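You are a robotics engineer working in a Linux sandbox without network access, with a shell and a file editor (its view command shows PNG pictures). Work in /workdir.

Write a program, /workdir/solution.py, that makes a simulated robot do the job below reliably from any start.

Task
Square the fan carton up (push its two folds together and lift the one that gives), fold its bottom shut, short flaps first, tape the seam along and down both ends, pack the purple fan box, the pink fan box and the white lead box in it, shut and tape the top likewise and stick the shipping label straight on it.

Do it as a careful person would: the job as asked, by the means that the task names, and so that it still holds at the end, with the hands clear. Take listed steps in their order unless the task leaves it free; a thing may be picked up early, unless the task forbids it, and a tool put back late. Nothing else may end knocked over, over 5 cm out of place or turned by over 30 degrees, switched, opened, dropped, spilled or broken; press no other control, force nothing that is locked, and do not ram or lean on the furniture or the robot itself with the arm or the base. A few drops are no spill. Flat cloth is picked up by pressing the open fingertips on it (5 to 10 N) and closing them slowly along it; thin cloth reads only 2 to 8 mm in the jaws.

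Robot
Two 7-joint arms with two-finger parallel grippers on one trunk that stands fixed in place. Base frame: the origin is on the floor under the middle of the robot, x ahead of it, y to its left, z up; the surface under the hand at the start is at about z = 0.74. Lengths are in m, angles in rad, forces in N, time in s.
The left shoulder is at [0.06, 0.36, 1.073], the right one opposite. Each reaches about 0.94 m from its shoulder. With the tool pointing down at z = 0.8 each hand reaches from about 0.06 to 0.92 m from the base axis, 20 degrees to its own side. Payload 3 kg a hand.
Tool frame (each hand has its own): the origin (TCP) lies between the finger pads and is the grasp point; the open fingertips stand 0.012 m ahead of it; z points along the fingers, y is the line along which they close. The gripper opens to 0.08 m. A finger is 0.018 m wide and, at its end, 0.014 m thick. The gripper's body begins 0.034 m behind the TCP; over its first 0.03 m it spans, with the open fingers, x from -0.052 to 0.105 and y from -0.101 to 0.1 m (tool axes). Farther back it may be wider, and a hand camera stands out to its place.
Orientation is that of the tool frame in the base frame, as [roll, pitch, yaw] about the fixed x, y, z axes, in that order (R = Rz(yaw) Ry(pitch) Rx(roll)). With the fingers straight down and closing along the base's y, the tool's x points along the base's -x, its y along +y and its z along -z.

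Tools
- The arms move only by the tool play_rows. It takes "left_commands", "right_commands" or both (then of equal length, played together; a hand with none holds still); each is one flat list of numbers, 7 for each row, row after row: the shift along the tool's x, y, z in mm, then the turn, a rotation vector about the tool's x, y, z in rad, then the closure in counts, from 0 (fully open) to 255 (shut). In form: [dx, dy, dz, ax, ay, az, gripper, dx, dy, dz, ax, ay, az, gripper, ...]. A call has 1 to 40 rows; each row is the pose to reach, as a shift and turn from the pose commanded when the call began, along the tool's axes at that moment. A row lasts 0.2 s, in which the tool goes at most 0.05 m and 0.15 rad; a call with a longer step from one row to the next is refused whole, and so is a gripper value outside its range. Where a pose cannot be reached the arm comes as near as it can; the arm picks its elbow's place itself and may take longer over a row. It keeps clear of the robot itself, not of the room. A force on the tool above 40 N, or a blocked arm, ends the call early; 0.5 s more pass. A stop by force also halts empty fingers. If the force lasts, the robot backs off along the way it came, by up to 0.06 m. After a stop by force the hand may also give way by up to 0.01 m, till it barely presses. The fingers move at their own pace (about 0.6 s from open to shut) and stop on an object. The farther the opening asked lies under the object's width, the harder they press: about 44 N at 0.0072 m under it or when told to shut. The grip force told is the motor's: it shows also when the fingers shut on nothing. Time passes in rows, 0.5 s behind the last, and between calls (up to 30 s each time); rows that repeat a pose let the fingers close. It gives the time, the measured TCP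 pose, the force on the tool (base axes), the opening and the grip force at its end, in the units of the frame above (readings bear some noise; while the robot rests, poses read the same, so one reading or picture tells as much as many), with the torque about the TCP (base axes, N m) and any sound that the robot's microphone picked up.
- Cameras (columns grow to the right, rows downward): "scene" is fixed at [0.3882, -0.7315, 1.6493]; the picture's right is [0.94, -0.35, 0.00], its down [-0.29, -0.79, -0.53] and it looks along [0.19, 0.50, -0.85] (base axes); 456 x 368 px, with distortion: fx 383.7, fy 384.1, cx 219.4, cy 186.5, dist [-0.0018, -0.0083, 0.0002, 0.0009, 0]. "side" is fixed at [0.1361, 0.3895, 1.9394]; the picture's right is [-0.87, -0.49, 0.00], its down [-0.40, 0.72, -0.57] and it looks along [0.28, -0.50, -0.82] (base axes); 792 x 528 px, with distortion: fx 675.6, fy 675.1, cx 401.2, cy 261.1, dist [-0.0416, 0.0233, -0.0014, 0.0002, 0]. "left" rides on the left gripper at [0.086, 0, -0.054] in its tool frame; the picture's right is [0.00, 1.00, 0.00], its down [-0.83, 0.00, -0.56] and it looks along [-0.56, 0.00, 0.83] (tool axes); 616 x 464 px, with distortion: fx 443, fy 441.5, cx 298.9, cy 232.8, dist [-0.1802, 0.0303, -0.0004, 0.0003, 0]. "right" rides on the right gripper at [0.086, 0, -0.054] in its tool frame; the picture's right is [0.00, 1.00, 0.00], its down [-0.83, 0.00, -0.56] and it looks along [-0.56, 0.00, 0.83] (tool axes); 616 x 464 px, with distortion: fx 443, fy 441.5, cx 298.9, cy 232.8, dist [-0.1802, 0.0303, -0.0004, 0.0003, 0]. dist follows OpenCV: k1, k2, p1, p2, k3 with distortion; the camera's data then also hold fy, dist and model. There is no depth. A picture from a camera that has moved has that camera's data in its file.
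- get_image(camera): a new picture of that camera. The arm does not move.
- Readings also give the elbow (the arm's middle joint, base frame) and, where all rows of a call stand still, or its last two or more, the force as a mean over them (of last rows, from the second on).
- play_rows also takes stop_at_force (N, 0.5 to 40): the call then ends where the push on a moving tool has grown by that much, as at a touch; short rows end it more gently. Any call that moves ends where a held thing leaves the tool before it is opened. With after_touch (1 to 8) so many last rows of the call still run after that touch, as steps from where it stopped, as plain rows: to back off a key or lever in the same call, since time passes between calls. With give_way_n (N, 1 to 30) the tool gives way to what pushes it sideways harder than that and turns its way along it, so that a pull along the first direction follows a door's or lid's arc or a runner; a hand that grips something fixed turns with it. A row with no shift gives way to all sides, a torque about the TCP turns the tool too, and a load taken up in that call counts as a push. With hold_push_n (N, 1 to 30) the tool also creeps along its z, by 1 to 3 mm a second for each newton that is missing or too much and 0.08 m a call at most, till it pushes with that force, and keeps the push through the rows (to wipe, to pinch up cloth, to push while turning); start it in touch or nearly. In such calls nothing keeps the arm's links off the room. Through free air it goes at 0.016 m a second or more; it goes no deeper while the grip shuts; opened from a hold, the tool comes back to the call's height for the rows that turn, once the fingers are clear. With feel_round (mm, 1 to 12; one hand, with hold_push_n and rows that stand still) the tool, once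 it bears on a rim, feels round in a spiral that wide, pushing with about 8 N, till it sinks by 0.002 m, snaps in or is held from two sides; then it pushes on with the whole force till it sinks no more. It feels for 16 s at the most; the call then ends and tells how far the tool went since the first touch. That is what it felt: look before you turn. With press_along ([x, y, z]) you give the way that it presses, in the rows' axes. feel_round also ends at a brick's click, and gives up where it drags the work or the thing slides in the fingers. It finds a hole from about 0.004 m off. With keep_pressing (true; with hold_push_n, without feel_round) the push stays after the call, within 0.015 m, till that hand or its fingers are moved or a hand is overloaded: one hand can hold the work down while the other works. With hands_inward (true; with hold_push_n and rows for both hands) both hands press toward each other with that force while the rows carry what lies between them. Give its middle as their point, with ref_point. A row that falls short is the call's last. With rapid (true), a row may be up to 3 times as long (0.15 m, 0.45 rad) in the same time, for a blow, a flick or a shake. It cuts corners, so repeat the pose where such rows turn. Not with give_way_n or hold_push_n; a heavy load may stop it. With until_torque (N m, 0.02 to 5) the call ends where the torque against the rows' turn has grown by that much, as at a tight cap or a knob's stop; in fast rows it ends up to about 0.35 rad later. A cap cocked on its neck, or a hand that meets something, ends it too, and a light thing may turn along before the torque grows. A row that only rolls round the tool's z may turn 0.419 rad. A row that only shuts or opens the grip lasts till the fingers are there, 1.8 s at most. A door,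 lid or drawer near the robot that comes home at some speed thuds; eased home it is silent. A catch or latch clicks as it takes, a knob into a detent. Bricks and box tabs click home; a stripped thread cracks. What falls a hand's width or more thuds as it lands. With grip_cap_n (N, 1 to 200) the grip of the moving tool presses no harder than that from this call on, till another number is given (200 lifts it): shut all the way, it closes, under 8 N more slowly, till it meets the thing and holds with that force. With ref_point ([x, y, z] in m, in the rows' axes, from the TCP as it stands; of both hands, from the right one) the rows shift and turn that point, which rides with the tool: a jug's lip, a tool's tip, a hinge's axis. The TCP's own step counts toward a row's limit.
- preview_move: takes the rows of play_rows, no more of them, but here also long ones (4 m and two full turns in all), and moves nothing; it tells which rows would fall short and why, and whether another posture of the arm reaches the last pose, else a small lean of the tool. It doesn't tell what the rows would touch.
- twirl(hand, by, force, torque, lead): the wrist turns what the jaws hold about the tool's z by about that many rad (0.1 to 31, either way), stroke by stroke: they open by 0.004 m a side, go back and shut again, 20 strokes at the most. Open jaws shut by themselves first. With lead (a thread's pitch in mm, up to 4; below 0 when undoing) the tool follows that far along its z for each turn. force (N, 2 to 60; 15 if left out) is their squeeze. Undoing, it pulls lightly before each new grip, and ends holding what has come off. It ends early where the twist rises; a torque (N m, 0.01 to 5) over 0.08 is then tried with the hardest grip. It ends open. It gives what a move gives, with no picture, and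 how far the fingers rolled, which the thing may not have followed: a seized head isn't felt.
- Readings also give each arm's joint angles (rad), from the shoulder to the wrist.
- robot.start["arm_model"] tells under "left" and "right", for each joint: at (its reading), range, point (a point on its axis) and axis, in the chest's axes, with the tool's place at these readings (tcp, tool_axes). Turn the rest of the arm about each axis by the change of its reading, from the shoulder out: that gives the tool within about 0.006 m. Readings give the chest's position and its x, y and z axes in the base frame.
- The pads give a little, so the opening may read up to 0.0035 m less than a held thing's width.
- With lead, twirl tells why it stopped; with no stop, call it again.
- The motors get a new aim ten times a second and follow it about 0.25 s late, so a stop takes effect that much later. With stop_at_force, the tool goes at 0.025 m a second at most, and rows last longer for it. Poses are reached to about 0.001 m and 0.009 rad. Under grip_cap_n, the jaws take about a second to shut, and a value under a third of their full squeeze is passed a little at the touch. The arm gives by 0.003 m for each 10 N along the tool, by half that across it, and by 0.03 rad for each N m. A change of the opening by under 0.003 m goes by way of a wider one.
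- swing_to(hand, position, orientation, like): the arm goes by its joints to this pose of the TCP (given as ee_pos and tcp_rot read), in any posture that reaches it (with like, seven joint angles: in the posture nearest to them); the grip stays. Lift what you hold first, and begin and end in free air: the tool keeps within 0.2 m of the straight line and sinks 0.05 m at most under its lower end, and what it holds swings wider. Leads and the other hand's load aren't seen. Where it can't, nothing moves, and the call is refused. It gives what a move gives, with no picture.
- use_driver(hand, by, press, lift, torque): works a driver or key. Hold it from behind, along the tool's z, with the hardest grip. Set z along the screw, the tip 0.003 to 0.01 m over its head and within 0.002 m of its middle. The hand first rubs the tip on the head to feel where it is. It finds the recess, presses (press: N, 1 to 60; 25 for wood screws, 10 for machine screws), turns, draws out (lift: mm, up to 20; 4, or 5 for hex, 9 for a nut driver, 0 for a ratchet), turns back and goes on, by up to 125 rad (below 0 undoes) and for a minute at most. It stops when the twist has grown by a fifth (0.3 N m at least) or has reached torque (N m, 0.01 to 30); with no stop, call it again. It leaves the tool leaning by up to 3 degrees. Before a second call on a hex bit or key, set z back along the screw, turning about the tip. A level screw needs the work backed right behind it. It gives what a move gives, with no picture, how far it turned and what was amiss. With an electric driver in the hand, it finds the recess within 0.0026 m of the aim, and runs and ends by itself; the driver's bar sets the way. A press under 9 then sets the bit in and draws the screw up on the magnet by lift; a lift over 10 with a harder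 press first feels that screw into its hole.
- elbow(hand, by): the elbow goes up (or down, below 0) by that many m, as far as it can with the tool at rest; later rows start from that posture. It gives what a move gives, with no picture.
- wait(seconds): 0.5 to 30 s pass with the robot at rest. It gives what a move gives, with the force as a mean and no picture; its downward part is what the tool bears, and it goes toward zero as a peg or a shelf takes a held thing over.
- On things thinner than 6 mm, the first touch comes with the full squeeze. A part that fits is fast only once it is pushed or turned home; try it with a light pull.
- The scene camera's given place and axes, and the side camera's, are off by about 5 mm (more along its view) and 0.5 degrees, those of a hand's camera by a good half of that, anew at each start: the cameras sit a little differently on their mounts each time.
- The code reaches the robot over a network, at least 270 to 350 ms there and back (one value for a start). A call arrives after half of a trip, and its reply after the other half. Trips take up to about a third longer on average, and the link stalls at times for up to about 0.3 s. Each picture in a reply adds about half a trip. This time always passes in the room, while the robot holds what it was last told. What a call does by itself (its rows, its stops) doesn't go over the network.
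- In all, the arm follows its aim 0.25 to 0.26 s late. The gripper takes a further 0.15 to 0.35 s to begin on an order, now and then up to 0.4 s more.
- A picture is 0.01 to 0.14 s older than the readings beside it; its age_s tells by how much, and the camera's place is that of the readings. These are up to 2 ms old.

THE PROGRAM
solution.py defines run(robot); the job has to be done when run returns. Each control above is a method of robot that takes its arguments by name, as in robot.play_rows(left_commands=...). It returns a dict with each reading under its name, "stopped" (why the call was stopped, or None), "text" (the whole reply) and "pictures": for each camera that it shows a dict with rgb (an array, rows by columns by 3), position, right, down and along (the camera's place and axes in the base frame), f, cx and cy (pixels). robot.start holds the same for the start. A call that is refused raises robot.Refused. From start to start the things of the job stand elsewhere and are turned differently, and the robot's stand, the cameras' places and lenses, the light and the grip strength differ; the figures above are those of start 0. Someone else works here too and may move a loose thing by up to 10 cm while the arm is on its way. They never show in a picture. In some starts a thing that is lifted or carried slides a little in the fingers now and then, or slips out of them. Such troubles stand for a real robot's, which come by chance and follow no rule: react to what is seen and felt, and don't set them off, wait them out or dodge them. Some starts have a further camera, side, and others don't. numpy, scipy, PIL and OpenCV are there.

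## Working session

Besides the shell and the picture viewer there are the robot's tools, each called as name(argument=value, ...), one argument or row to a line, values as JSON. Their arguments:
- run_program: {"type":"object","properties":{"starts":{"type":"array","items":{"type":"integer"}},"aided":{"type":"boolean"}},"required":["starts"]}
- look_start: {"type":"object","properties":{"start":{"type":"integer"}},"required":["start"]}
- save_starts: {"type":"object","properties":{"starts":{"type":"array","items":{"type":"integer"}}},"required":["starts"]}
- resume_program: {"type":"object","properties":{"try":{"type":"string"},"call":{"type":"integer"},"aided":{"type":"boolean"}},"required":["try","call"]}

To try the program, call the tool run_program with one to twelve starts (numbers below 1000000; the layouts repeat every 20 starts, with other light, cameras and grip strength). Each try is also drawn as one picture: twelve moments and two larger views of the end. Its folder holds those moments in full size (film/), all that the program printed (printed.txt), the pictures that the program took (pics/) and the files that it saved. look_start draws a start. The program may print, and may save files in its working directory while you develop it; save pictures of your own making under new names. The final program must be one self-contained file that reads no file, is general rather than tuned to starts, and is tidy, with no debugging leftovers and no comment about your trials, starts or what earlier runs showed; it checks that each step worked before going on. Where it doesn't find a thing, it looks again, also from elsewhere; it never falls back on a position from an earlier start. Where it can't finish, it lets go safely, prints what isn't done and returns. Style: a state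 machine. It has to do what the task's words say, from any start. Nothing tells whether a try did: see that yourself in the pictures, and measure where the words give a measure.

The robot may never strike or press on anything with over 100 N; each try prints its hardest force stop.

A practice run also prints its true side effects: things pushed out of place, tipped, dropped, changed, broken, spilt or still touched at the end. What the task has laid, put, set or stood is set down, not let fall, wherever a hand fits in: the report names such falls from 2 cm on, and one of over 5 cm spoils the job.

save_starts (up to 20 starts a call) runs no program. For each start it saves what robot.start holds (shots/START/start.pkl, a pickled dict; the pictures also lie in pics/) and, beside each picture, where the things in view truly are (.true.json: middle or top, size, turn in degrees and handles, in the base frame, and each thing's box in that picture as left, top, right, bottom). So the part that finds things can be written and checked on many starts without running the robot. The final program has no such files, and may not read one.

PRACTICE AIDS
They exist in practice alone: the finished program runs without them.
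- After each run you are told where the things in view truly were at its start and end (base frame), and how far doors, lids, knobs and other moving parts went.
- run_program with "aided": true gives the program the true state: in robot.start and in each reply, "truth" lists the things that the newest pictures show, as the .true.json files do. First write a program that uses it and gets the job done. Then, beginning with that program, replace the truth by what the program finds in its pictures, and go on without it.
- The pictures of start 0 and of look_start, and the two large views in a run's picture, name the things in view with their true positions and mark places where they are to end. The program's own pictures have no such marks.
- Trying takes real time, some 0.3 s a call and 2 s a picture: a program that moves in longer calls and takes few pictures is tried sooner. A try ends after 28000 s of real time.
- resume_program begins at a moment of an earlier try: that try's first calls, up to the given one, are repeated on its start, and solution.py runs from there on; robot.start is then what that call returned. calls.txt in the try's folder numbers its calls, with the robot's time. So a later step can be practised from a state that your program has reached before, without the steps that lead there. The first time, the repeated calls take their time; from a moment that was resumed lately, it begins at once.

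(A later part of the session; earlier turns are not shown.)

```bash
cd /workdir && ls && wc -l core.py things.py sight.py eyes.py job.py dev.py fake.py && cat mk.sh && cat core.py
```

```text
__pycache__
clear.py
core.py
dev.py
dl.py
drawlay.py
exp.py
exp_diamond.py
exp_foldb.py
exp_gun.py
exp_label.py
exp_look.py
exp_old.py
exp_sq.py
exp_stand.py
extra.json
eyes.py
fake.py
fakejob.py
ikfit.py
job.py
job_old.py
kin.py
layouts.py
lib0.py
logs.py
mk.sh
mkextra.py
mont.py
pics
roller.py
runs
scan.py
scan.txt
scan_old.txt
shapes.py
shots
sight.py
solution.py
start0
t.py
things.py
trace.py
v
vt.py
  330 core.py
   91 things.py
  208 sight.py
   76 eyes.py
  583 job.py
   49 dev.py
   97 fake.py
 1434 total
#!/bin/bash
cd /workdir
{ cat ${SRC:-core.py things.py sight.py eyes.py job.py}; if [ -n "$1" ]; then echo "REPLAY=('$(basename $(ls -d runs/$1*))',$2)"; else echo "REPLAY=None"; fi; cat dev.py; } > solution.py
python3 -m py_compile solution.py
import cv2
import numpy as np
from scipy.ndimage import binary_fill_holes
from scipy.spatial.transform import Rotation

# ---------------------------------------------------------------------------
# Geometry. Lengths are in metres, angles in degrees, poses are 4 x 4 matrices.
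# ---------------------------------------------------------------------------

X, Y, Z = np.eye(3)
norm = np.linalg.norm
inv = np.linalg.inv


def cos(angle):
    return np.cos(np.radians(angle))


def sin(angle):
    return np.sin(np.radians(angle))


def unit(v):
    return np.asarray(v, float) / norm(v)


def heading(angle):
    """The level unit vector at this bearing."""
    return np.array([cos(angle), sin(angle), 0.0])


def bearing(v):
    return np.degrees(np.arctan2(v[1], v[0]))


def wrap(angle, period=360):
    return (angle + period / 2) % period - period / 2


def off_segment(point, start, end):
    """Distance of a point from each of many line segments."""
    run = end - start
    share = np.clip(((point - start) * run).sum(-1) / (run * run).sum(-1), 0, 1)
    return norm(start + share[..., None] * run - point, axis=-1)


def rotation(axis, angle):
    return Rotation.from_rotvec(unit(axis) * np.radians(angle)).as_matrix()


def axes(along, side):
    """The orientation whose z is `along` and whose x lies towards `side`."""
    z = unit(along)
    x = unit(side - z * (side @ z))
    return np.column_stack([x, np.cross(z, x), z])


def leaning(side, angle, camera):
    """Fingers down, the camera towards `camera`, then the wrist leant over towards `side`."""
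    return rotation(np.cross(Z, side), angle) @ axes(-Z, camera)


def pose(point=(0, 0, 0), turn=np.eye(3), at=(0, 0, 0)):
    """The pose with orientation `turn` that puts its own point `at` on `point`."""
    result = np.eye(4)
    result[:3, :3] = turn
    result[:3, 3] = np.asarray(point, float) - turn @ np.asarray(at, float)
    return result


def shifted(p, by):
    return pose(p[:3, 3] + by, p[:3, :3])


def turned(p, axis, angle, about):
    return pose(about, rotation(axis, angle), about) @ p


def step_between(a, b):
    """Shift and rotation vector from pose a to pose b, in the axes of a."""
    return a[:3, :3].T @ (b[:3, 3] - a[:3, 3]), Rotation.from_matrix(a[:3, :3].T @ b[:3, :3]).as_rotvec()


def blend(a, b, share):
    shift, turn = step_between(a, b)
    return a @ pose(shift * share, Rotation.from_rotvec(turn * share).as_matrix())


def resample(paths, longest, widest):
    """Cut paths that are played together into equal numbers of small steps."""
    rows = [[] for _ in paths]
    for k in range(1, max(map(len, paths))):
        legs = [(path[min(k - 1, len(path) - 1)], path[min(k, len(path) - 1)]) for path in paths]
        steps = [step_between(*leg) for leg in legs]
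        count = max(1, int(np.ceil(max(max(norm(d) / longest, norm(a) / widest) for d, a in steps) - 1e-6)))
        for row, leg in zip(rows, legs):
            row += [blend(*leg, i / count) for i in range(1, count + 1)]
    return rows


class Trouble(Exception):
    """A step did not work."""


# ---------------------------------------------------------------------------
# The arms
# ---------------------------------------------------------------------------

HANDS = ('left', 'right')
TIP = 0.012                     # the fingertips, ahead of the tool's origin
FINGER_WIDTH, FINGER_THICKNESS = 0.018, 0.014
WIDE_OPEN = 0.08
WRIST, CAMERA = (0, 0, -0.207), (0.10, 0, -0.07)   # in the tool's frame
HOME = {'left': (0.46, 0.30, 1.33), 'right': (0.48, -0.46, 1.35)}   # of the wrists, where the hands are free to turn
PARKED = {'left': (0.36, 0.58, 1.40), 'right': (0.38, -0.56, 1.40)}  # and where they are out of each other's way


def other(hand):
    return HANDS[hand == 'left']


class Arm:
    """Kinematics of one arm, worked for many postures at a time."""

    def __init__(self, start, hand):
        model = start['arm_model'][hand]
        chest = pose(start['chest position'], np.array(start['chest axes']).T)
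        self.rest = np.array(model['at'])
        self.low, self.high = np.array(model['range']).T
        self.low[3] = 0.5       # the elbow is straight here
        self.points = np.array(model['point']) @ chest[:3, :3].T + chest[:3, 3]
        self.axes = np.array([unit(a) for a in np.array(model['axis']) @ chest[:3, :3].T])
        tool = np.array(model['tool_axes'])
        self.tool = chest @ pose(model['tcp'], axes(tool[2], tool[0]))
        self.skew = np.cross(np.eye(3), self.axes[:, None])
        self.shoulder = self.points[0]
        self.overhang = CAMERA  # the point of the hand or its load that stands out most, in the tool's frame

    def chain(self, joints):
        """Tool position, tool orientation, joint points and joint axes of each posture."""
        change = (joints - self.rest)[..., None, None]
        turns = np.eye(3) + np.sin(change) * self.skew + (1 - np.cos(change)) * (self.skew @ self.skew)
        turn, shift = np.tile(np.eye(3), (len(joints), 1, 1)), 0
        points, directions = np.empty((2, len(joints), 7, 3))
        for i in range(7):
            points[:, i] = turn @ self.points[i] + shift
            directions[:, i] = turn @ self.axes[i]
            turn = turn @ turns[:, i]
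            shift = points[:, i] - turn @ self.points[i]
        return turn @ self.tool[:3, 3] + shift, turn @ self.tool[:3, :3], points, directions

    def solve(self, joints, goal, rounds, moving=np.ones(7)):
        """Bring each posture to the pose with the least joint motion, as the robot does."""
        for _ in range(rounds):
            place, turn, points, directions = self.chain(joints)
            twist = Rotation.from_matrix(goal[:3, :3] @ turn.transpose(0, 2, 1)).as_rotvec()
            error = np.hstack([goal[:3, 3] - place, 0.3 * twist])
            levers = np.dstack([np.cross(directions, place[:, None] - points), 0.3 * directions]) * moving[:, None]
            square = levers.transpose(0, 2, 1) @ levers + 1e-4 * np.eye(6)
            change = (levers @ np.linalg.solve(square, error[..., None]))[..., 0]
            change /= np.maximum(1, np.abs(change).max(1, keepdims=True) / 0.5)
            joints = np.clip(joints + change, self.low, self.high)
        return joints, norm(error, axis=1), points, directions

    def best_posture(self, path, avoid):
        """The posture at the first pose from which the whole path runs best, and the strain of it.

        Strain grows as joints near their ends, as the elbow sinks or sticks out, and as it nears the points to avoid.
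        """
        seeds = np.array([[0, 0.2, swivel, 2, twist, 1.2, roll] for swivel in np.linspace(-1.8, 1.8, 13)
                          for twist in (-2, -0.7, 0.7, 2) for roll in (-2.6, -0.8, 1)])
        first, error, _, _ = self.solve(seeds, path[0], 25, moving=np.array([1, 1, 0, 1, 1, 1, 1]))
        first = first[error < 1e-3]
        if not len(first):
            return None, np.inf
        joints = first = first[np.unique(first.round(1), axis=0, return_index=True)[1]]
        worst = np.zeros((6, len(first)))
        for goal in resample([path], 0.04, 0.2)[0]:
            joints, error, points, directions = self.solve(joints, goal, 3)
            margin = np.minimum(joints - self.low, self.high - joints).min(1)
            elbow, wrist = points[:, 3], points[:, 4]
            links = np.stack([(self.shoulder + elbow) / 2, elbow, (2 * elbow + wrist) / 3], axis=1)
            room = norm(links[:, :, None] - avoid, axis=3).min((1, 2))
            tip = (goal @ [*self.overhang, 1])[:3]
            own_room = np.minimum(off_segment(tip, self.shoulder, points[:, 2]),
                                  off_segment(tip, *(self.shoulder + end * directions[:, 1] for end in (-0.085, 0.085))))
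            worst = np.maximum(worst, [1 - margin / 0.45, error / 0.004, (0.26 - room) / 0.10, (0.14 - own_room) / 0.03,
                                       (self.shoulder[2] + 0.12 - elbow[:, 2]) / 0.2,
                                       (abs(elbow[:, 1]) - np.maximum(0.56, abs(wrist[:, 1]))) / 0.06])
        strain = (worst ** 2).sum(0) + 0.03 * first[:, 2] ** 2 + 0.01 * first[:, 4] ** 2
        return first[np.argmin(strain)], strain.min()


class Hands:
    """Both hands: what they were last told, what they read, and the moves that the job is made of."""

    def __init__(self, robot):
        self.robot = robot
        self.reply = robot.start
        self.arms = {hand: Arm(robot.start, hand) for hand in HANDS}
        self.aim = {hand: self.measured(hand) for hand in HANDS}
        self.opening = {hand: self.gap(hand) for hand in HANDS}
        self.home = dict(HOME)
        self.heard = []

    def measured(self, hand):
        turn = Rotation.from_euler('xyz', self.reply[hand + '_tcp_rot']).as_matrix()
        return pose(self.reply[hand + '_ee_pos'], turn)

    def force(self, hand):
        return np.array(self.reply[hand + '_force'])

    def torque(self, hand):
        return np.array(self.reply[hand + '_moment'])

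    def gap(self, hand):
        return self.reply[hand + '_finger_gap']

    def holds(self, hand, width):
        return max(width - 0.004, 0.0015) < self.gap(hand) < width + 0.004

    def wait(self, seconds):
        self.reply = self.robot.wait(seconds=seconds)

    def move(self, left=None, right=None, speed=0.2, spin=0.65, dwell=0, **options):
        """Take either hand or both through a pose or a list of poses. Tells whether a touch ended it."""
        goals = {hand: path for hand, path in zip(HANDS, (left, right)) if path is not None}
        paths = [[self.aim[hand]] + (path if isinstance(path, list) else [path]) for hand, path in goals.items()]
        rows = [row + row[-1:] * dwell for row in resample(paths, speed * 0.2, spin * 0.2)]
        for first in range(0, len(rows[0]), 40):
            if self._play({hand: row[first:first + 40] for hand, row in zip(goals, rows)}, options):
                return True
        return False

    def _play(self, rows, options):
        commands = {}
        for hand, poses in rows.items():
            closure = round(255 * float(np.clip(1 - self.opening[hand] / WIDE_OPEN, 0, 1)))
            steps = [step_between(self.aim[hand], p) for p in poses]
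            commands[hand + '_commands'] = [float(v) for d, a in steps for v in (*(d * 1000), *a, closure)]
        self.reply = self.robot.play_rows(**commands, **options)
        stopped, text = self.reply['stopped'], self.reply['text']
        self.heard += self.reply.get('heard', '').split(', ')
        touched = bool(stopped) and 'as much as was asked' in text
        for hand, poses in rows.items():
            if touched:
                way = poses[-1][:3, 3] - self.aim[hand][:3, 3]
                gone = (self.measured(hand)[:3, 3] - self.aim[hand][:3, 3]) @ way / max(way @ way, 1e-9)
                self.aim[hand] = blend(self.aim[hand], poses[-1], gone)
            else:
                self.aim[hand] = poses[-1]
        if stopped:
            self.settle(*(set(HANDS) - set(rows)))
        if (stopped and not touched) or 'out of reach' in text or 'leant' in text:
            self.settle(*(HANDS if 'is now the measured one' in text else rows))
            raise Trouble('a move was cut short: %s' % (stopped or 'out of reach'))
        return touched

    def settle(self, *hands):
        """Count further moves from where the hands really are."""
        for hand in hands:
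            self.aim[hand] = self.measured(hand)

    def shift(self, left=None, right=None, **options):
        """Move either hand or both by a vector."""
        goals = {hand: shifted(self.aim[hand], by) for hand, by in zip(HANDS, (left, right)) if by is not None}
        return self.move(**goals, **options)

    def touch(self, force, left=None, right=None):
        """Move on by a vector, at the most, until something is met. Tells whether it was."""
        return self.shift(left, right, speed=0.02, stop_at_force=force)

    def bear(self, hand, way, force, reach, push=None, stiffness=2500):
        """Go on along `way` till the hand pushes with this force; the other hand keeps its own push meanwhile."""
        gone = 0
        while gone < reach:
            missing = force - (push() if push else -self.force(hand) @ way)
            if missing < 0.12 * force:
                return gone
            step = min(missing / stiffness, reach - gone + 1e-4)
            self.shift(**{hand: way * step}, speed=0.03, dwell=2)
            gone += step
        raise Trouble('the %s hand found nothing to press on' % hand)

    def grip(self, left=None, right=None, **options):
        """Set the opening of either hand or both, standing still."""
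        hands = {hand: gap for hand, gap in zip(HANDS, (left, right)) if gap is not None}
        self.opening.update(hands)
        self.move(**{hand: self.aim[hand] for hand in hands}, dwell=2, **options)

    def round_trip(self, hand, path):
        return [pose(self.home[hand], path[0][:3, :3], WRIST), *path, pose(self.home[hand], path[-1][:3, :3], WRIST)]

    def plan(self, clear_of=(), **paths):
        """For each hand: its way from home along its path and back, the posture to begin in, and the strain."""
        plans = {}
        for hand, path in paths.items():
            others = paths.get(other(hand), [self.aim[other(hand)], *clear_of])
            avoid = [p[:3, 3] - back * p[:3, 2] for p in others for back in (0.06, 0.22)]
            trip = self.round_trip(hand, path)
            plans[hand] = (trip, *self.arms[hand].best_posture(trip, np.array(avoid)))
        return plans

    def strain(self, hand, path):
        """How hard a path is for one arm while the other is parked."""
        return self.arms[hand].best_posture(self.round_trip(hand, path), np.array([PARKED[other(hand)]]))[1]

    def park(self, hand):
        self.prepare(**{hand: [pose(PARKED[hand], axes(-Z, -X), WRIST)]})

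    def go_home(self, *hands):
        self.move(**{hand: pose(self.home[hand], self.aim[hand][:3, :3], WRIST) for hand in hands})

    def prepare(self, clear_of=(), **paths):
        """By way of home, bring each hand to the first pose of its path, in a posture that suits all of it."""
        self.go_home(*paths)
        for hand, (trip, posture, _) in self.plan(clear_of, **paths).items():
            self.swing(hand, trip[0], posture)
        self.move(**{hand: path[0] for hand, path in paths.items()})
        self.settle(*paths)

    def swing(self, hand, goal, posture):
        if posture is None:
            raise Trouble('the %s arm has no posture for its next step' % hand)
        angles = (Rotation.from_rotvec([1e-4, 2e-4, 0]) * Rotation.from_matrix(goal[:3, :3])).as_euler('xyz')
        self.reply = self.robot.swing_to(hand=hand, position=goal[:3, 3].tolist(), orientation=angles.tolist(),
                                         like=posture.tolist())
        self.settle(hand)
        if self.reply['stopped']:
            raise Trouble('a swing was cut short: %s' % self.reply['stopped'])
```

```bash
cd /workdir && cat things.py && cat eyes.py
```

```text
# ---------------------------------------------------------------------------
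# The things of the job. The place of one that lies on the table is (x, y, bearing).
# ---------------------------------------------------------------------------

TABLE = 0.74
LENGTH, WIDTH = 0.24, 0.20      # of the carton's panels
HALF_LENGTH, HALF_WIDTH = 0.1218, 0.1018    # from its middle to the middle of the card
CARD = 0.0035
OUTER_LENGTH, OUTER_WIDTH = HALF_LENGTH + CARD / 2, HALF_WIDTH + CARD / 2
WALL, FLAP = 0.094, 0.10        # between the short flaps' hinges; from hinge to tip
RIM_UPSIDE_DOWN, RIM_UPRIGHT = 0.198, 0.0998    # height of the short flaps' hinges
LONG_HINGE = 0.004              # the long flaps' hinges, over those of the short ones
LID = LONG_HINGE + CARD / 2     # the face of the shut long flaps, likewise
FLAT_HALF = (LENGTH + WIDTH) / 2

ROLL, ROLLER = 0.055, 0.0135    # radii of the gun's roll of tape and of its roller
ROLLER_FROM_ROLL = np.array([0.107, -0.060, 0.029])     # from under the roll's middle, as the gun lies
GUN_GRIP = pose((-0.182, 0.033, 0), np.diag([-1.0, 1, -1]))     # the tool, in the roller's frame
HANDLE_WIDTH = 0.022
HANDLE_END = (0.115, 0, 0)      # in the tool's frame

BOXES = {'purple': (0.178, 0.054, 0.076), 'pink': (0.178, 0.054, 0.076), 'white': (0.10, 0.04, 0.04)}
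LABEL_LENGTH, LABEL_WIDTH, FEEDER_HEIGHT = 0.114, 0.092, 0.075


def cuboid(low, high):
    return np.array([(x, y, z) for z in (low[2], high[2]) for x in (low[0], high[0]) for y in (low[1], high[1])])


def block(length, width, top, foot=0):
    return cuboid((-length / 2, -width / 2, foot), (length / 2, width / 2, top))


def disc(radius, height):
    return np.array([heading(angle) * radius + Z * height for angle in range(0, 360, 15)])


def placed(points, p):
    return np.asarray(points) @ p[:3, :3].T + p[:3, 3]


def lying(place):
    return pose((place[0], place[1], TABLE), axes(Z, heading(place[2])))


HANDLE = cuboid((-0.19, -0.038, 0.016), (-0.059, -0.016, 0.044))
# The convex parts with which each thing takes up room on the table; the label's is its feeder.
BULK = {'gun': [HANDLE, disc(ROLL, 0), cuboid((0, -0.074, 0), (0.121, -0.03, 0))],
        'label': [cuboid((-0.086, -0.06, 0), (0.057, 0.06, 0))],
        **{name: [block(*size)] for name, size in BOXES.items()}}


def rim_points(parts, place):
    """Points every few millimetres round the footprints of these parts."""
    points = []
    for part in parts:
        ring = cv2.convexHull(placed(part, lying(place))[:, :2].astype(np.float32))[:, 0]
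        points += [np.linspace(a, b, int(norm(b - a) / 0.005) + 2) for a, b in zip(ring, np.roll(ring, -1, axis=0))]
    return np.vstack(points)


class Carton:
    """A standing carton. `end` points along the seam towards the robot, `side` across it to the right."""

    def __init__(self, x, y, direction, corner, rim):
        self.place, self.rim = np.array([x, y, direction, corner]), rim
        self.middle, self.direction, self.corner = np.array([x, y, TABLE]), direction, corner
        self.end, self.side = heading(direction), heading(direction + corner)

    def point(self, along, across, up):
        """A point by its distances from the middle of the rim."""
        return self.middle + along * self.end + across * self.side + (self.rim + up) * Z

    def walls(self):
        return np.array([self.point(*corner) for corner in block(2 * OUTER_LENGTH, 2 * OUTER_WIDTH, LID, -self.rim)])

    def flaps(self, angles):
        """The near, far, left and right flap, each folded in by its angle."""
        near, far, left, right = angles
        short = [[self.point(sign * (HALF_LENGTH - r * sin(angle)), across, r * cos(angle))
                  for r in (0, FLAP) for across in (-WIDTH / 2, WIDTH / 2)] for sign, angle in ((1, near), (-1, far))]
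        long = [[self.point(along, sign * (HALF_WIDTH - r * sin(angle)), LONG_HINGE + r * cos(angle))
                 for r in (0, FLAP) for along in (-LENGTH / 2, LENGTH / 2)] for sign, angle in ((-1, left), (1, right))]
        return list(np.array(short + long))

    def room(self, points):
        """How far the nearest of these points is from its footprint."""
        ring = cv2.convexHull(self.walls()[:, :2].astype(np.float32))
        return min(-cv2.pointPolygonTest(ring, (float(x), float(y)), True) for x, y in points)


class Eyes:
    """Finds things with the hands' cameras, and remembers where they were last seen."""

    def __init__(self, robot, hands):
        self.robot, self.hands = robot, hands
        self.grey, self.places, self.edge = {}, {}, None

    def shoot(self, *hands):
        pictures = []
        for hand in hands:
            data = self.robot.get_image(camera=hand)['pictures'][hand]
            if hand not in self.grey:
                self.grey[hand] = table_tone(data['rgb'])
            pictures.append(Picture(data, self.grey[hand], self.hands.gap(hand)))
        return pictures

    def look(self, **poses):
        self.hands.prepare(**{hand: [p] for hand, p in poses.items()})
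        return self.shoot(*poses)

    def lookout(self, hand, target, side, height, tilt):
        """A pose for looking at a point from about this bearing, drawn in towards the shoulder as far as need be."""
        offset = heading(side) * height * np.tan(np.radians(tilt))
        reach = (target + offset - self.hands.arms[hand].shoulder) * [1, 1, 0]
        offset -= reach * max(0, 1 - 0.46 / norm(reach))
        return watching(target, unit(offset), height, np.degrees(np.arctan2(norm(offset), height)))

    def spot(self, name, pictures, guess, reach, sweep):
        """Tells whether the pictures show the thing round the guess, and notes its place."""
        place, sureness = SHAPES[name].find(pictures, guess, reach, sweep)
        if sureness > (0.78 if name == 'white' else 0.62):
            self.places[name] = place
            return True
        return False

    def survey(self):
        """Find the table's edge and everything that the job needs."""
        self.places.clear()
        for ahead, aside in ((0.53, 0), (0.64, 0.07), (0.46, -0.07)):
            pictures = self.look(left=watching(np.array([ahead, aside + 0.14, TABLE]), -X, 0.72, 10),
                                 right=watching(np.array([ahead, aside - 0.42, TABLE]), -X, 0.72, 10))
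            self.edge = self.edge or table_edge(pictures)
            for name, (x, y, direction), reach, sweep in (
                    ('flat', (0.18, -0.28, -90), (0.15, 0.3), 40), ('gun', (0.25, -0.58, 0), (0.2, 0.3), 60),
                    ('label', (0.32, 0.08, 180), (0.15, 0.3), 60), *[(box, (0.18, 0.12, 180), (0.2, 0.4), 90) for box in BOXES]):
                if self.edge and name not in self.places:
                    self.spot(name, pictures, (self.edge + x, y, direction), reach, sweep)
            if len(self.places) == len(SHAPES):
                return
        raise Trouble('not found: %s' % ', '.join(set(SHAPES) - set(self.places)))

    def search(self, name, hand):
        """Look for a thing that is not where it was, from one side after another."""
        last = self.places[name]
        for side in (180, 130, 230):
            if self.spot(name, self.look(**{hand: self.lookout(hand, lying(last)[:3, 3], side, 0.62, 14)}), last, 0.25, 90):
                return
        raise Trouble('not found: %s' % name)

    def unmoved(self, name, pictures):
        last = self.places[name]
        place, sureness = SHAPES[name].find(pictures, last, 0.04, 10)
        return sureness > 0.45 and norm(place[:2] - last[:2]) < 0.01 and abs(wrap(place[2] - last[2], 180)) < 3

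    def carton(self, guess, shut=False, hands=HANDS):
        """The standing carton, measured near where it should be."""
        shape = Shape.carton(guess.rim, shut)
        for height, turn in ((0.36 if shut else 0.48, 0), (0.52, 20), (0.52, -20)):
            sides = {'left': 125 + turn, 'right': 265 + turn}
            pictures = self.look(**{hand: self.lookout(hand, guess.point(0, 0, 0), sides[hand], height, 29) for hand in hands})
            place, sureness = shape.find(pictures, [*guess.place, *[0] * (0 if shut else 4)], 0.12, 30)
            if sureness > 0.62:
                return Carton(*place[:4], guess.rim)
        raise Trouble('the carton is not standing as it should')
```

```bash
cd /workdir && sed -n 1,330p job.py
```

```text
# ---------------------------------------------------------------------------
# The job
# ---------------------------------------------------------------------------

TAPE_DOWN = 0.06                # how far the tape goes down each end
FIRST_LEAN = -15                # the gun leans ahead by this much from the start
END_LEAN = -43                  # and by this much to keep its blade off the last wall
LABEL_OFFSET = 0.049            # from the seam to the label's middle
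BOX_END = {'purple': -1, 'pink': 1, 'white': 0}  # where each box goes: far end, near end, middle


def chain(stages):
    return [p for stage in stages.values() for p in stage]


def together(*stages):
    """Paths for both hands, from lists of (left, right) poses."""
    return dict(zip(HANDS, map(list, zip(*[pair for stage in stages for pair in stage]))))


def fingertip_on(point, normal, turn, half_span=FINGER_THICKNESS):
    """The pose in which the fingertips just touch a plane, right over a point of it."""
    standoff = FINGER_WIDTH / 2 * abs(normal @ turn[:, 0]) + half_span * abs(normal @ turn[:, 1])
    return pose(point + normal * standoff, turn, at=(0, 0, TIP))


def flap_face(hinge, inward, angle, radius):
    """A point on the outer face of a flap that is folded in by `angle`, and that face's normal."""
    normal = sin(angle) * Z - cos(angle) * inward
    return hinge + radius * (sin(angle) * inward + cos(angle) * Z) + normal * CARD / 2, normal


def raking(hinge, inward, angle, radius, turn):
    """An open, upright hand that straddles a flap, with the edge of its outer pad on it."""
    outer = -np.sign(turn[:, 1] @ inward) * WIDE_OPEN / 2
    return pose(flap_face(hinge, inward, angle, radius)[0], turn, at=(0, outer, TIP))


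def require(condition, complaint):
    if not condition:
        raise Trouble(complaint)


class Job:
    """Each state is a method that does one step, checks it, and returns the next state."""

    def __init__(self, robot):
        self.hands = Hands(robot)
        self.eyes = Eyes(robot, self.hands)
        self.carton = None
        self.to_pack = list(BOXES)

    # ----- finding things and room -----

    def survey(self):
        self.eyes.survey()
        self.gun_home = self.eyes.places['gun']
        return self.make_room

    def footprints(self, *names):
        """Points round these things, or else round all that stands on the table beside the carton."""
        return np.vstack([rim_points(BULK[name], self.eyes.places[name]) for name in names or ('gun', 'label', *self.to_pack)])

    def places_along(self, rim, direction, corner, nearest, wished, farthest):
        """Places for the carton in a row from the middle to the right, at an x that suits the table."""
        x = np.clip(wished, self.eyes.edge + nearest, self.eyes.edge + farthest)
        return [Carton(x, y, direction(x), corner, rim) for y in np.arange(-0.12, -0.5, -0.005)]

    def station(self, rim):
        """A free place where both arms can fold and tape."""
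        others = self.footprints()
        options = self.places_along(rim, lambda x: np.interp(x, [0.42, 0.52, 0.58, 0.64], [220, 205, 192, 182]), 90, 0.135, 0.52, 0.20)
        carton = max(options, key=lambda option: min(option.room(others), 0.03))
        self.hands.home['right'] = (0.48, min(-0.46, carton.middle[1] - 0.30), 1.38)
        return carton

    def packers(self, carton, name):
        """The hands that can pick this box up beside the carton and reach into it."""
        place = self.eyes.places[name]
        if carton.room(rim_points([block(0.08, 0.204, 0), block(0.26, 0.03, 0)], place)) < 0.015:
            return []
        return [hand for hand in HANDS if all(norm(p[:2] - self.hands.arms[hand].shoulder[:2]) < 0.77 for p in (place, carton.middle))]

    def packing_place(self):
        """A free place from which as many of the next boxes as can be are packed."""
        others = self.footprints()

        def merit(carton):
            return min(carton.room(others), 0.03), *[bool(self.packers(carton, name)) for name in self.to_pack]

        return max(self.places_along(RIM_UPRIGHT, lambda x: 180, 90, 0.13, 0.46, 0.21), key=merit)

    def close_in(self, name, paths_of):
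        """Bring hands to a thing, looking on the way whether it is still there.

        `paths_of(place)` gives each hand's path: where it looks from, where it waits close by, and what follows.
        """
        hands, eyes = self.hands, self.eyes
        for _ in range(4):
            last = eyes.places[name]
            paths = paths_of(last)
            hands.prepare(**paths)
            if not eyes.spot(name, eyes.shoot(*paths), last, 0.13, 40):
                eyes.search(name, list(paths)[-1])
            elif norm((eyes.places[name] - last) / [0.025, 0.025, 8]) < 1:
                paths = paths_of(eyes.places[name])
                hands.move(**{hand: path[1] for hand, path in paths.items()}, speed=0.15)
                if eyes.unmoved(name, eyes.shoot(*paths)):
                    return paths
                hands.move(**{hand: path[0] for hand, path in paths.items()})
        raise Trouble('cannot get to: %s' % name)

    def room_wanted(self, sign, *names):
        """How much nearer than they should be these things are to the flat carton's left (-1) or right (1) fold."""
        x, y, direction = self.eyes.places['flat']
        out, along = ((self.footprints(*names) - (x, y)) @ np.column_stack([heading(direction), heading(direction + 90)])[:2]).T
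        return (np.interp(abs(along), [0.11, 0.12, 0.16, 0.17], [0.031, 0.012, 0.012, -1]) + FLAT_HALF - sign * out).max()

    def make_room(self):
        """Make room for the fingers beside both folds: shift the gun and slide the carton to the right."""
        hands, places = self.hands, self.eyes.places
        right = heading(places['flat'][2])
        slide = self.room_wanted(-1, 'label', *BOXES)
        slide = slide + 0.004 if slide > 0.003 else 0
        shift = slide + self.room_wanted(1, 'gun')
        if shift > 0.003:
            self.take_gun()
            self.put_gun(places['gun'] + right * (shift + 0.006))
        if slide:
            def path_of(place):
                press = pose(lying(place)[:3, 3] + Z * 0.009, axes(-Z, right), (0, 0, TIP))
                return {'right': [shifted(press, Z * 0.36), shifted(press, Z * 0.2), press]}

            hands.opening['right'] = WIDE_OPEN
            hands.move(right=shifted(self.close_in('flat', path_of)['right'][-1], Z * 0.012))
            require(hands.touch(3, right=-Z * 0.02), 'the flat carton was not felt')
            hands.bear('right', -Z, 5, 0.008)
            hands.shift(right=right * slide, speed=0.02, dwell=1)
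            hands.shift(right=Z * 0.05)
            places['flat'] = places['flat'] + right * slide
        return self.stand_up

    # ----- squaring up -----

    def standing_up(self, place):
        """Both hands' poses in each stage of opening the flat carton and standing it on its top flaps."""
        right = heading(place[2])
        foot = lying(place)[:3, 3] + right * (LENGTH - FLAT_HALF)

        def folds(corner, squeeze):
            """Where the folds are, and how the hands lean, when the carton is opened by `corner` on its lowest edge."""
            front = np.degrees(np.arctan2(WIDTH * sin(corner), LENGTH + WIDTH * cos(corner)))
            front *= np.interp(corner, [24, 70], [0, 1])
            end = corner - front
            margin = 0.002 * sin(corner / 2) - squeeze
            left_fold = foot - right * (LENGTH * cos(front) + margin + np.interp(corner, [24, 50], [0.0015, 0]))
            right_fold = foot + right * (WIDTH * cos(end) + margin)
            return (left_fold + Z * (LENGTH * sin(front) + 0.003), np.interp(end, [24, 45, 80], [-16, 5, 50]),
                    right_fold + Z * (WIDTH * sin(end) + np.interp(corner, [24, 90], [-0.002, 0.002])), front - 12)

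        def grips(left_fold, left_lean, right_fold, right_lean):
            edge = (-FINGER_WIDTH / 2, 0, TIP)
            return (pose(left_fold, leaning(-right, left_lean, -right), edge),
                    pose(right_fold, leaning(right, right_lean, right), edge))

        def opened(*stages):
            return [grips(*folds(*stage)) for stage in stages]

        beside = opened((2, -0.008))
        left_fold, left_lean, right_fold, right_lean = folds(135, 0.003)
        levelled = [grips(left_fold + Z * 0.07 * s, left_lean + (90 - left_lean) * s,
                          right_fold + Z * 0.07 * s, right_lean + (90 - right_lean) * s) for s in (0.25, 0.5, 0.75, 1)]
        axle = (left_fold + right_fold) / 2 + Z * 0.07
        carry = (self.carton.middle - axle) * [1, 1, 0]
        swivel = wrap(self.carton.direction + 47 - place[2])
        rolled = [[shifted(turned(turned(p, right, -90 * s, axle), Z, swivel * s, axle), carry * s) for p in levelled[-1]]
                  for s in np.linspace(0, 1, 7)[1:]]
        return dict(above=[[shifted(p, Z * height) for p in beside[0]] for height in (0.26, 0.10)],
                    beside=beside,
                    pushed=opened((2, 0.0115)),
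                    started=opened((4, 0.0115), (7, 0.010), (12, 0.005), (17, 0.003), (24, 0.002)),
                    raised=opened(*[(corner, 0) for corner in np.linspace(30, 132, 18)], (135, 0.003)),
                    levelled=levelled,
                    rolled=rolled,
                    lowered=[[shifted(p, Z * (TABLE + 0.16 - axle[2])) for p in rolled[-1]]])

    def stand_up(self):
        hands = self.hands
        across = heading(-92)
        others = np.vstack([self.footprints(), self.footprints('label', 'purple', 'pink') + across[:2] * 0.12])
        options = self.places_along(RIM_UPSIDE_DOWN, lambda x: 221, 115, 0.13, 0.52, 0.18)
        self.carton = max(options, key=lambda option: min(option.room(others), 0.035))
        hands.opening.update(left=0.04, right=0.04)
        self.close_in('flat', lambda place: together(*self.standing_up(place).values()))
        stages = {name: together(stage) for name, stage in self.standing_up(self.eyes.places['flat']).items()}
        hands.move(**stages['beside'], speed=0.06)
        hands.move(**stages['pushed'], speed=0.02, dwell=2)
        hands.move(**stages['started'], speed=0.04)
        hands.move(**stages['raised'], speed=0.06, dwell=2)
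        hands.move(**stages['levelled'], speed=0.06, spin=0.4)
        hands.move(**stages['rolled'], speed=0.08, spin=0.4)
        hands.move(**stages['lowered'], speed=0.06)
        hands.touch(2, left=-Z * 0.016, right=-Z * 0.016)
        hands.shift(left=-across * 0.035 + Z * 0.01, right=across * 0.035 + Z * 0.01, speed=0.025)
        hands.shift(left=-across * 0.04 + Z * 0.03, right=across * 0.04 + Z * 0.03, speed=0.04)
        hands.shift(left=-across * 0.03 + Z * 0.05, right=across * 0.03 + Z * 0.05)
        self.carton = self.eyes.carton(self.carton)
        return self.square

    def carry_carton(self, goal):
        """Pinch both long flaps of the open carton, and set it down square at another place."""
        hands, start = self.hands, self.carton

        def pinches(share, lift):
            c = Carton(*(start.place + (goal.place - start.place) * share), goal.rim)
            return [pose(c.point(along, across, LONG_HINGE + FLAP - 0.025 + lift), axes(-Z, c.end), (0, 0, TIP))
                    for along, across in ((-0.065, -HALF_WIDTH), (0.09, HALF_WIDTH))]

        way = [pinches(share, 0.01) for share in np.linspace(0, 1, 7)]
        hands.opening.update(left=0.05, right=0.05)
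        hands.prepare(**together([pinches(0, 0.05), pinches(0, 0)], way, [pinches(1, 0)]))
        hands.move(*pinches(0, 0), speed=0.1)
        hands.grip(left=0, right=0)
        require(all(hands.holds(hand, CARD) for hand in HANDS), 'the flaps were missed')
        hands.move(**together(way), speed=0.08, spin=0.35, dwell=3)
        hands.move(*pinches(1, 0), speed=0.04)
        hands.grip(left=0.04, right=0.04)
        hands.shift(left=Z * 0.04, right=Z * 0.04)
        self.carton = self.eyes.carton(goal)

    def square(self):
        self.carry_carton(self.station(self.carton.rim))
        require(abs(self.carton.corner - 90) < 6, 'the carton is not square')
        return self.fold

    # ----- folding -----

    def fold(self):
        """Fold the short flaps in, then the long ones; the left hand ends holding them all down."""
        hands, c = self.hands, self.carton

        def poking(hinge, inward, angle, radius, aslant, lean, away=0):
            """Shut fingers on a flap. The hand lies over the near left corner, its narrow side up."""
            point, normal = flap_face(hinge, inward, angle, radius)
            behind = heading(c.direction - aslant)
            return fingertip_on(point + normal * away, normal, leaning(behind, lean, np.cross(behind, Z)))

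        near_hinge = c.point(HALF_LENGTH, -0.03, 0)
        near_flap = [poking(near_hinge, -c.end, 0, 0.05, 37, 64, 0.03)]
        near_flap += [poking(near_hinge, -c.end, angle, np.interp(angle, [0, 90], [0.045, 0.027]), 37, 64)
                      for angle in (0, 15, 30, 45, 60, 75, 85, 92)]

        holder = axes(-Z, -c.side)
        far_hinge = c.point(-HALF_LENGTH, 0.025, 0)
        anchor = pose(far_hinge + Z * 0.076, holder, (0, 0, TIP))
        far_flap = [raking(far_hinge, c.end, angle, 0.074, holder) for angle in (0, 15, 30, 45, 60, 75, 88, 98)]
        leant = turned(far_flap[-1], c.end, -20, c.point(0, 0.025 + FINGER_WIDTH / 2, 0))

        left_hinge = c.point(0.098, -HALF_WIDTH, LONG_HINGE)
        left_flap = [poking(left_hinge, c.side, 0, 0.068, 45, 58, 0.03)]
        left_flap += [poking(left_hinge, c.side, angle, 0.068, 45, np.interp(angle, [0, 90], [58, 40]))
                      for angle in (0, 15, 30, 45, 60, 75, 90)]
        round_the_corner = [shifted(near_flap[-1], Z * 0.015 + c.end * 0.055), shifted(left_flap[0], c.end * 0.05)]

        rake = axes(-Z, c.end)
        right_hinge = c.point(-0.085, HALF_WIDTH, LONG_HINGE)
        right_flap = [raking(right_hinge, -c.side, angle, np.interp(angle, [0, 45, 90], [0.075, 0.07, HALF_WIDTH - 0.04]), rake)
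                      for angle in (0, 15, 30, 45, 60, 75, 85, 90)]
        over_the_top = [shifted(leant, Z * 0.02), shifted(far_flap[-1], Z * 0.125 + c.side * 0.03),
                        shifted(right_flap[0], Z * 0.05 + c.side * 0.03), shifted(right_flap[0], c.side * 0.03)]
        straddle, aside = self.holds()

        hands.opening.update(left=0, right=0.05)
        hands.prepare(left=[shifted(near_flap[0], -c.side * 0.06 + Z * 0.08), *near_flap, *round_the_corner, *left_flap],
                      right=[shifted(anchor, Z * 0.05), anchor, *far_flap, leant, *over_the_top, *right_flap])
        hands.move(right=anchor, speed=0.1)
        hands.grip(right=0)
        require(hands.holds('right', CARD), 'the far flap was missed')
        hands.move(left=near_flap[0])
        hands.move(left=near_flap, speed=0.05)
        hands.grip(right=WIDE_OPEN)
        hands.move(right=far_flap, speed=0.07)
        hands.move(left=round_the_corner + left_flap[:1], right=leant, speed=0.12)
        hands.move(left=left_flap, speed=0.06)
        hands.move(right=over_the_top, speed=0.15)
        hands.move(right=right_flap, speed=0.07)
        hands.shift(right=-Z * 0.002, speed=0.02)
        hands.shift(left=Z * 0.04 - c.side * 0.13)
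        hands.opening['left'] = WIDE_OPEN
        hands.prepare(left=[shifted(straddle, Z * 0.05 - c.side * 0.14), straddle, aside], clear_of=self.tape_path())
        hands.move(left=shifted(straddle, Z * 0.012), speed=0.12)
        hands.move(left=shifted(straddle, -Z * 0.002), speed=0.04, dwell=2)
        hands.shift(right=Z * 0.05, dwell=2)
        hands.bear('left', -Z, 13, 0.012)
        self.carton = self.eyes.carton(c, shut=True, hands=['right'])
        return self.fetch_gun

    def holds(self):
        """The left hand's open fingertips on both long flaps, and on the left one beside the tape's way."""
        c = self.carton
        aslant = heading(c.direction - 45)
        return [fingertip_on(c.point(along, across, LID), Z, leaning(side, lean, side), 0.054)
                for along, across, side, lean in ((0.075, 0, aslant, 38), (0.04, -0.07, -c.side, 35))]

    # ----- taping -----

    @staticmethod
    def gun_path(place):
        grip = lying(place) @ pose(ROLLER_FROM_ROLL) @ GUN_GRIP
        return {'right': [grip @ pose((0.03, 0, -0.26)), shifted(grip, Z * 0.07), grip]}

    def take_gun(self):
        hands = self.hands
        hands.opening['right'] = 0.056
        grip = self.close_in('gun', self.gun_path)['right'][-1]
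        hands.move(right=grip, speed=0.06)
        hands.grip(right=0)
        require(hands.holds('right', HANDLE_WIDTH), 'the tape gun was missed')
        hands.shift(right=Z * 0.08, speed=0.08)
        hands.arms['right'].overhang = HANDLE_END

    def put_gun(self, place):
        hands = self.hands
        _, above, grip = self.gun_path(place)['right']
        if norm(step_between(hands.aim['right'], above)[0]) > 0.1:
            hands.prepare(right=[above, grip])
        hands.move(right=[above, shifted(grip, Z * 0.012)], speed=0.1)
        hands.touch(5, right=-Z * 0.022)
```

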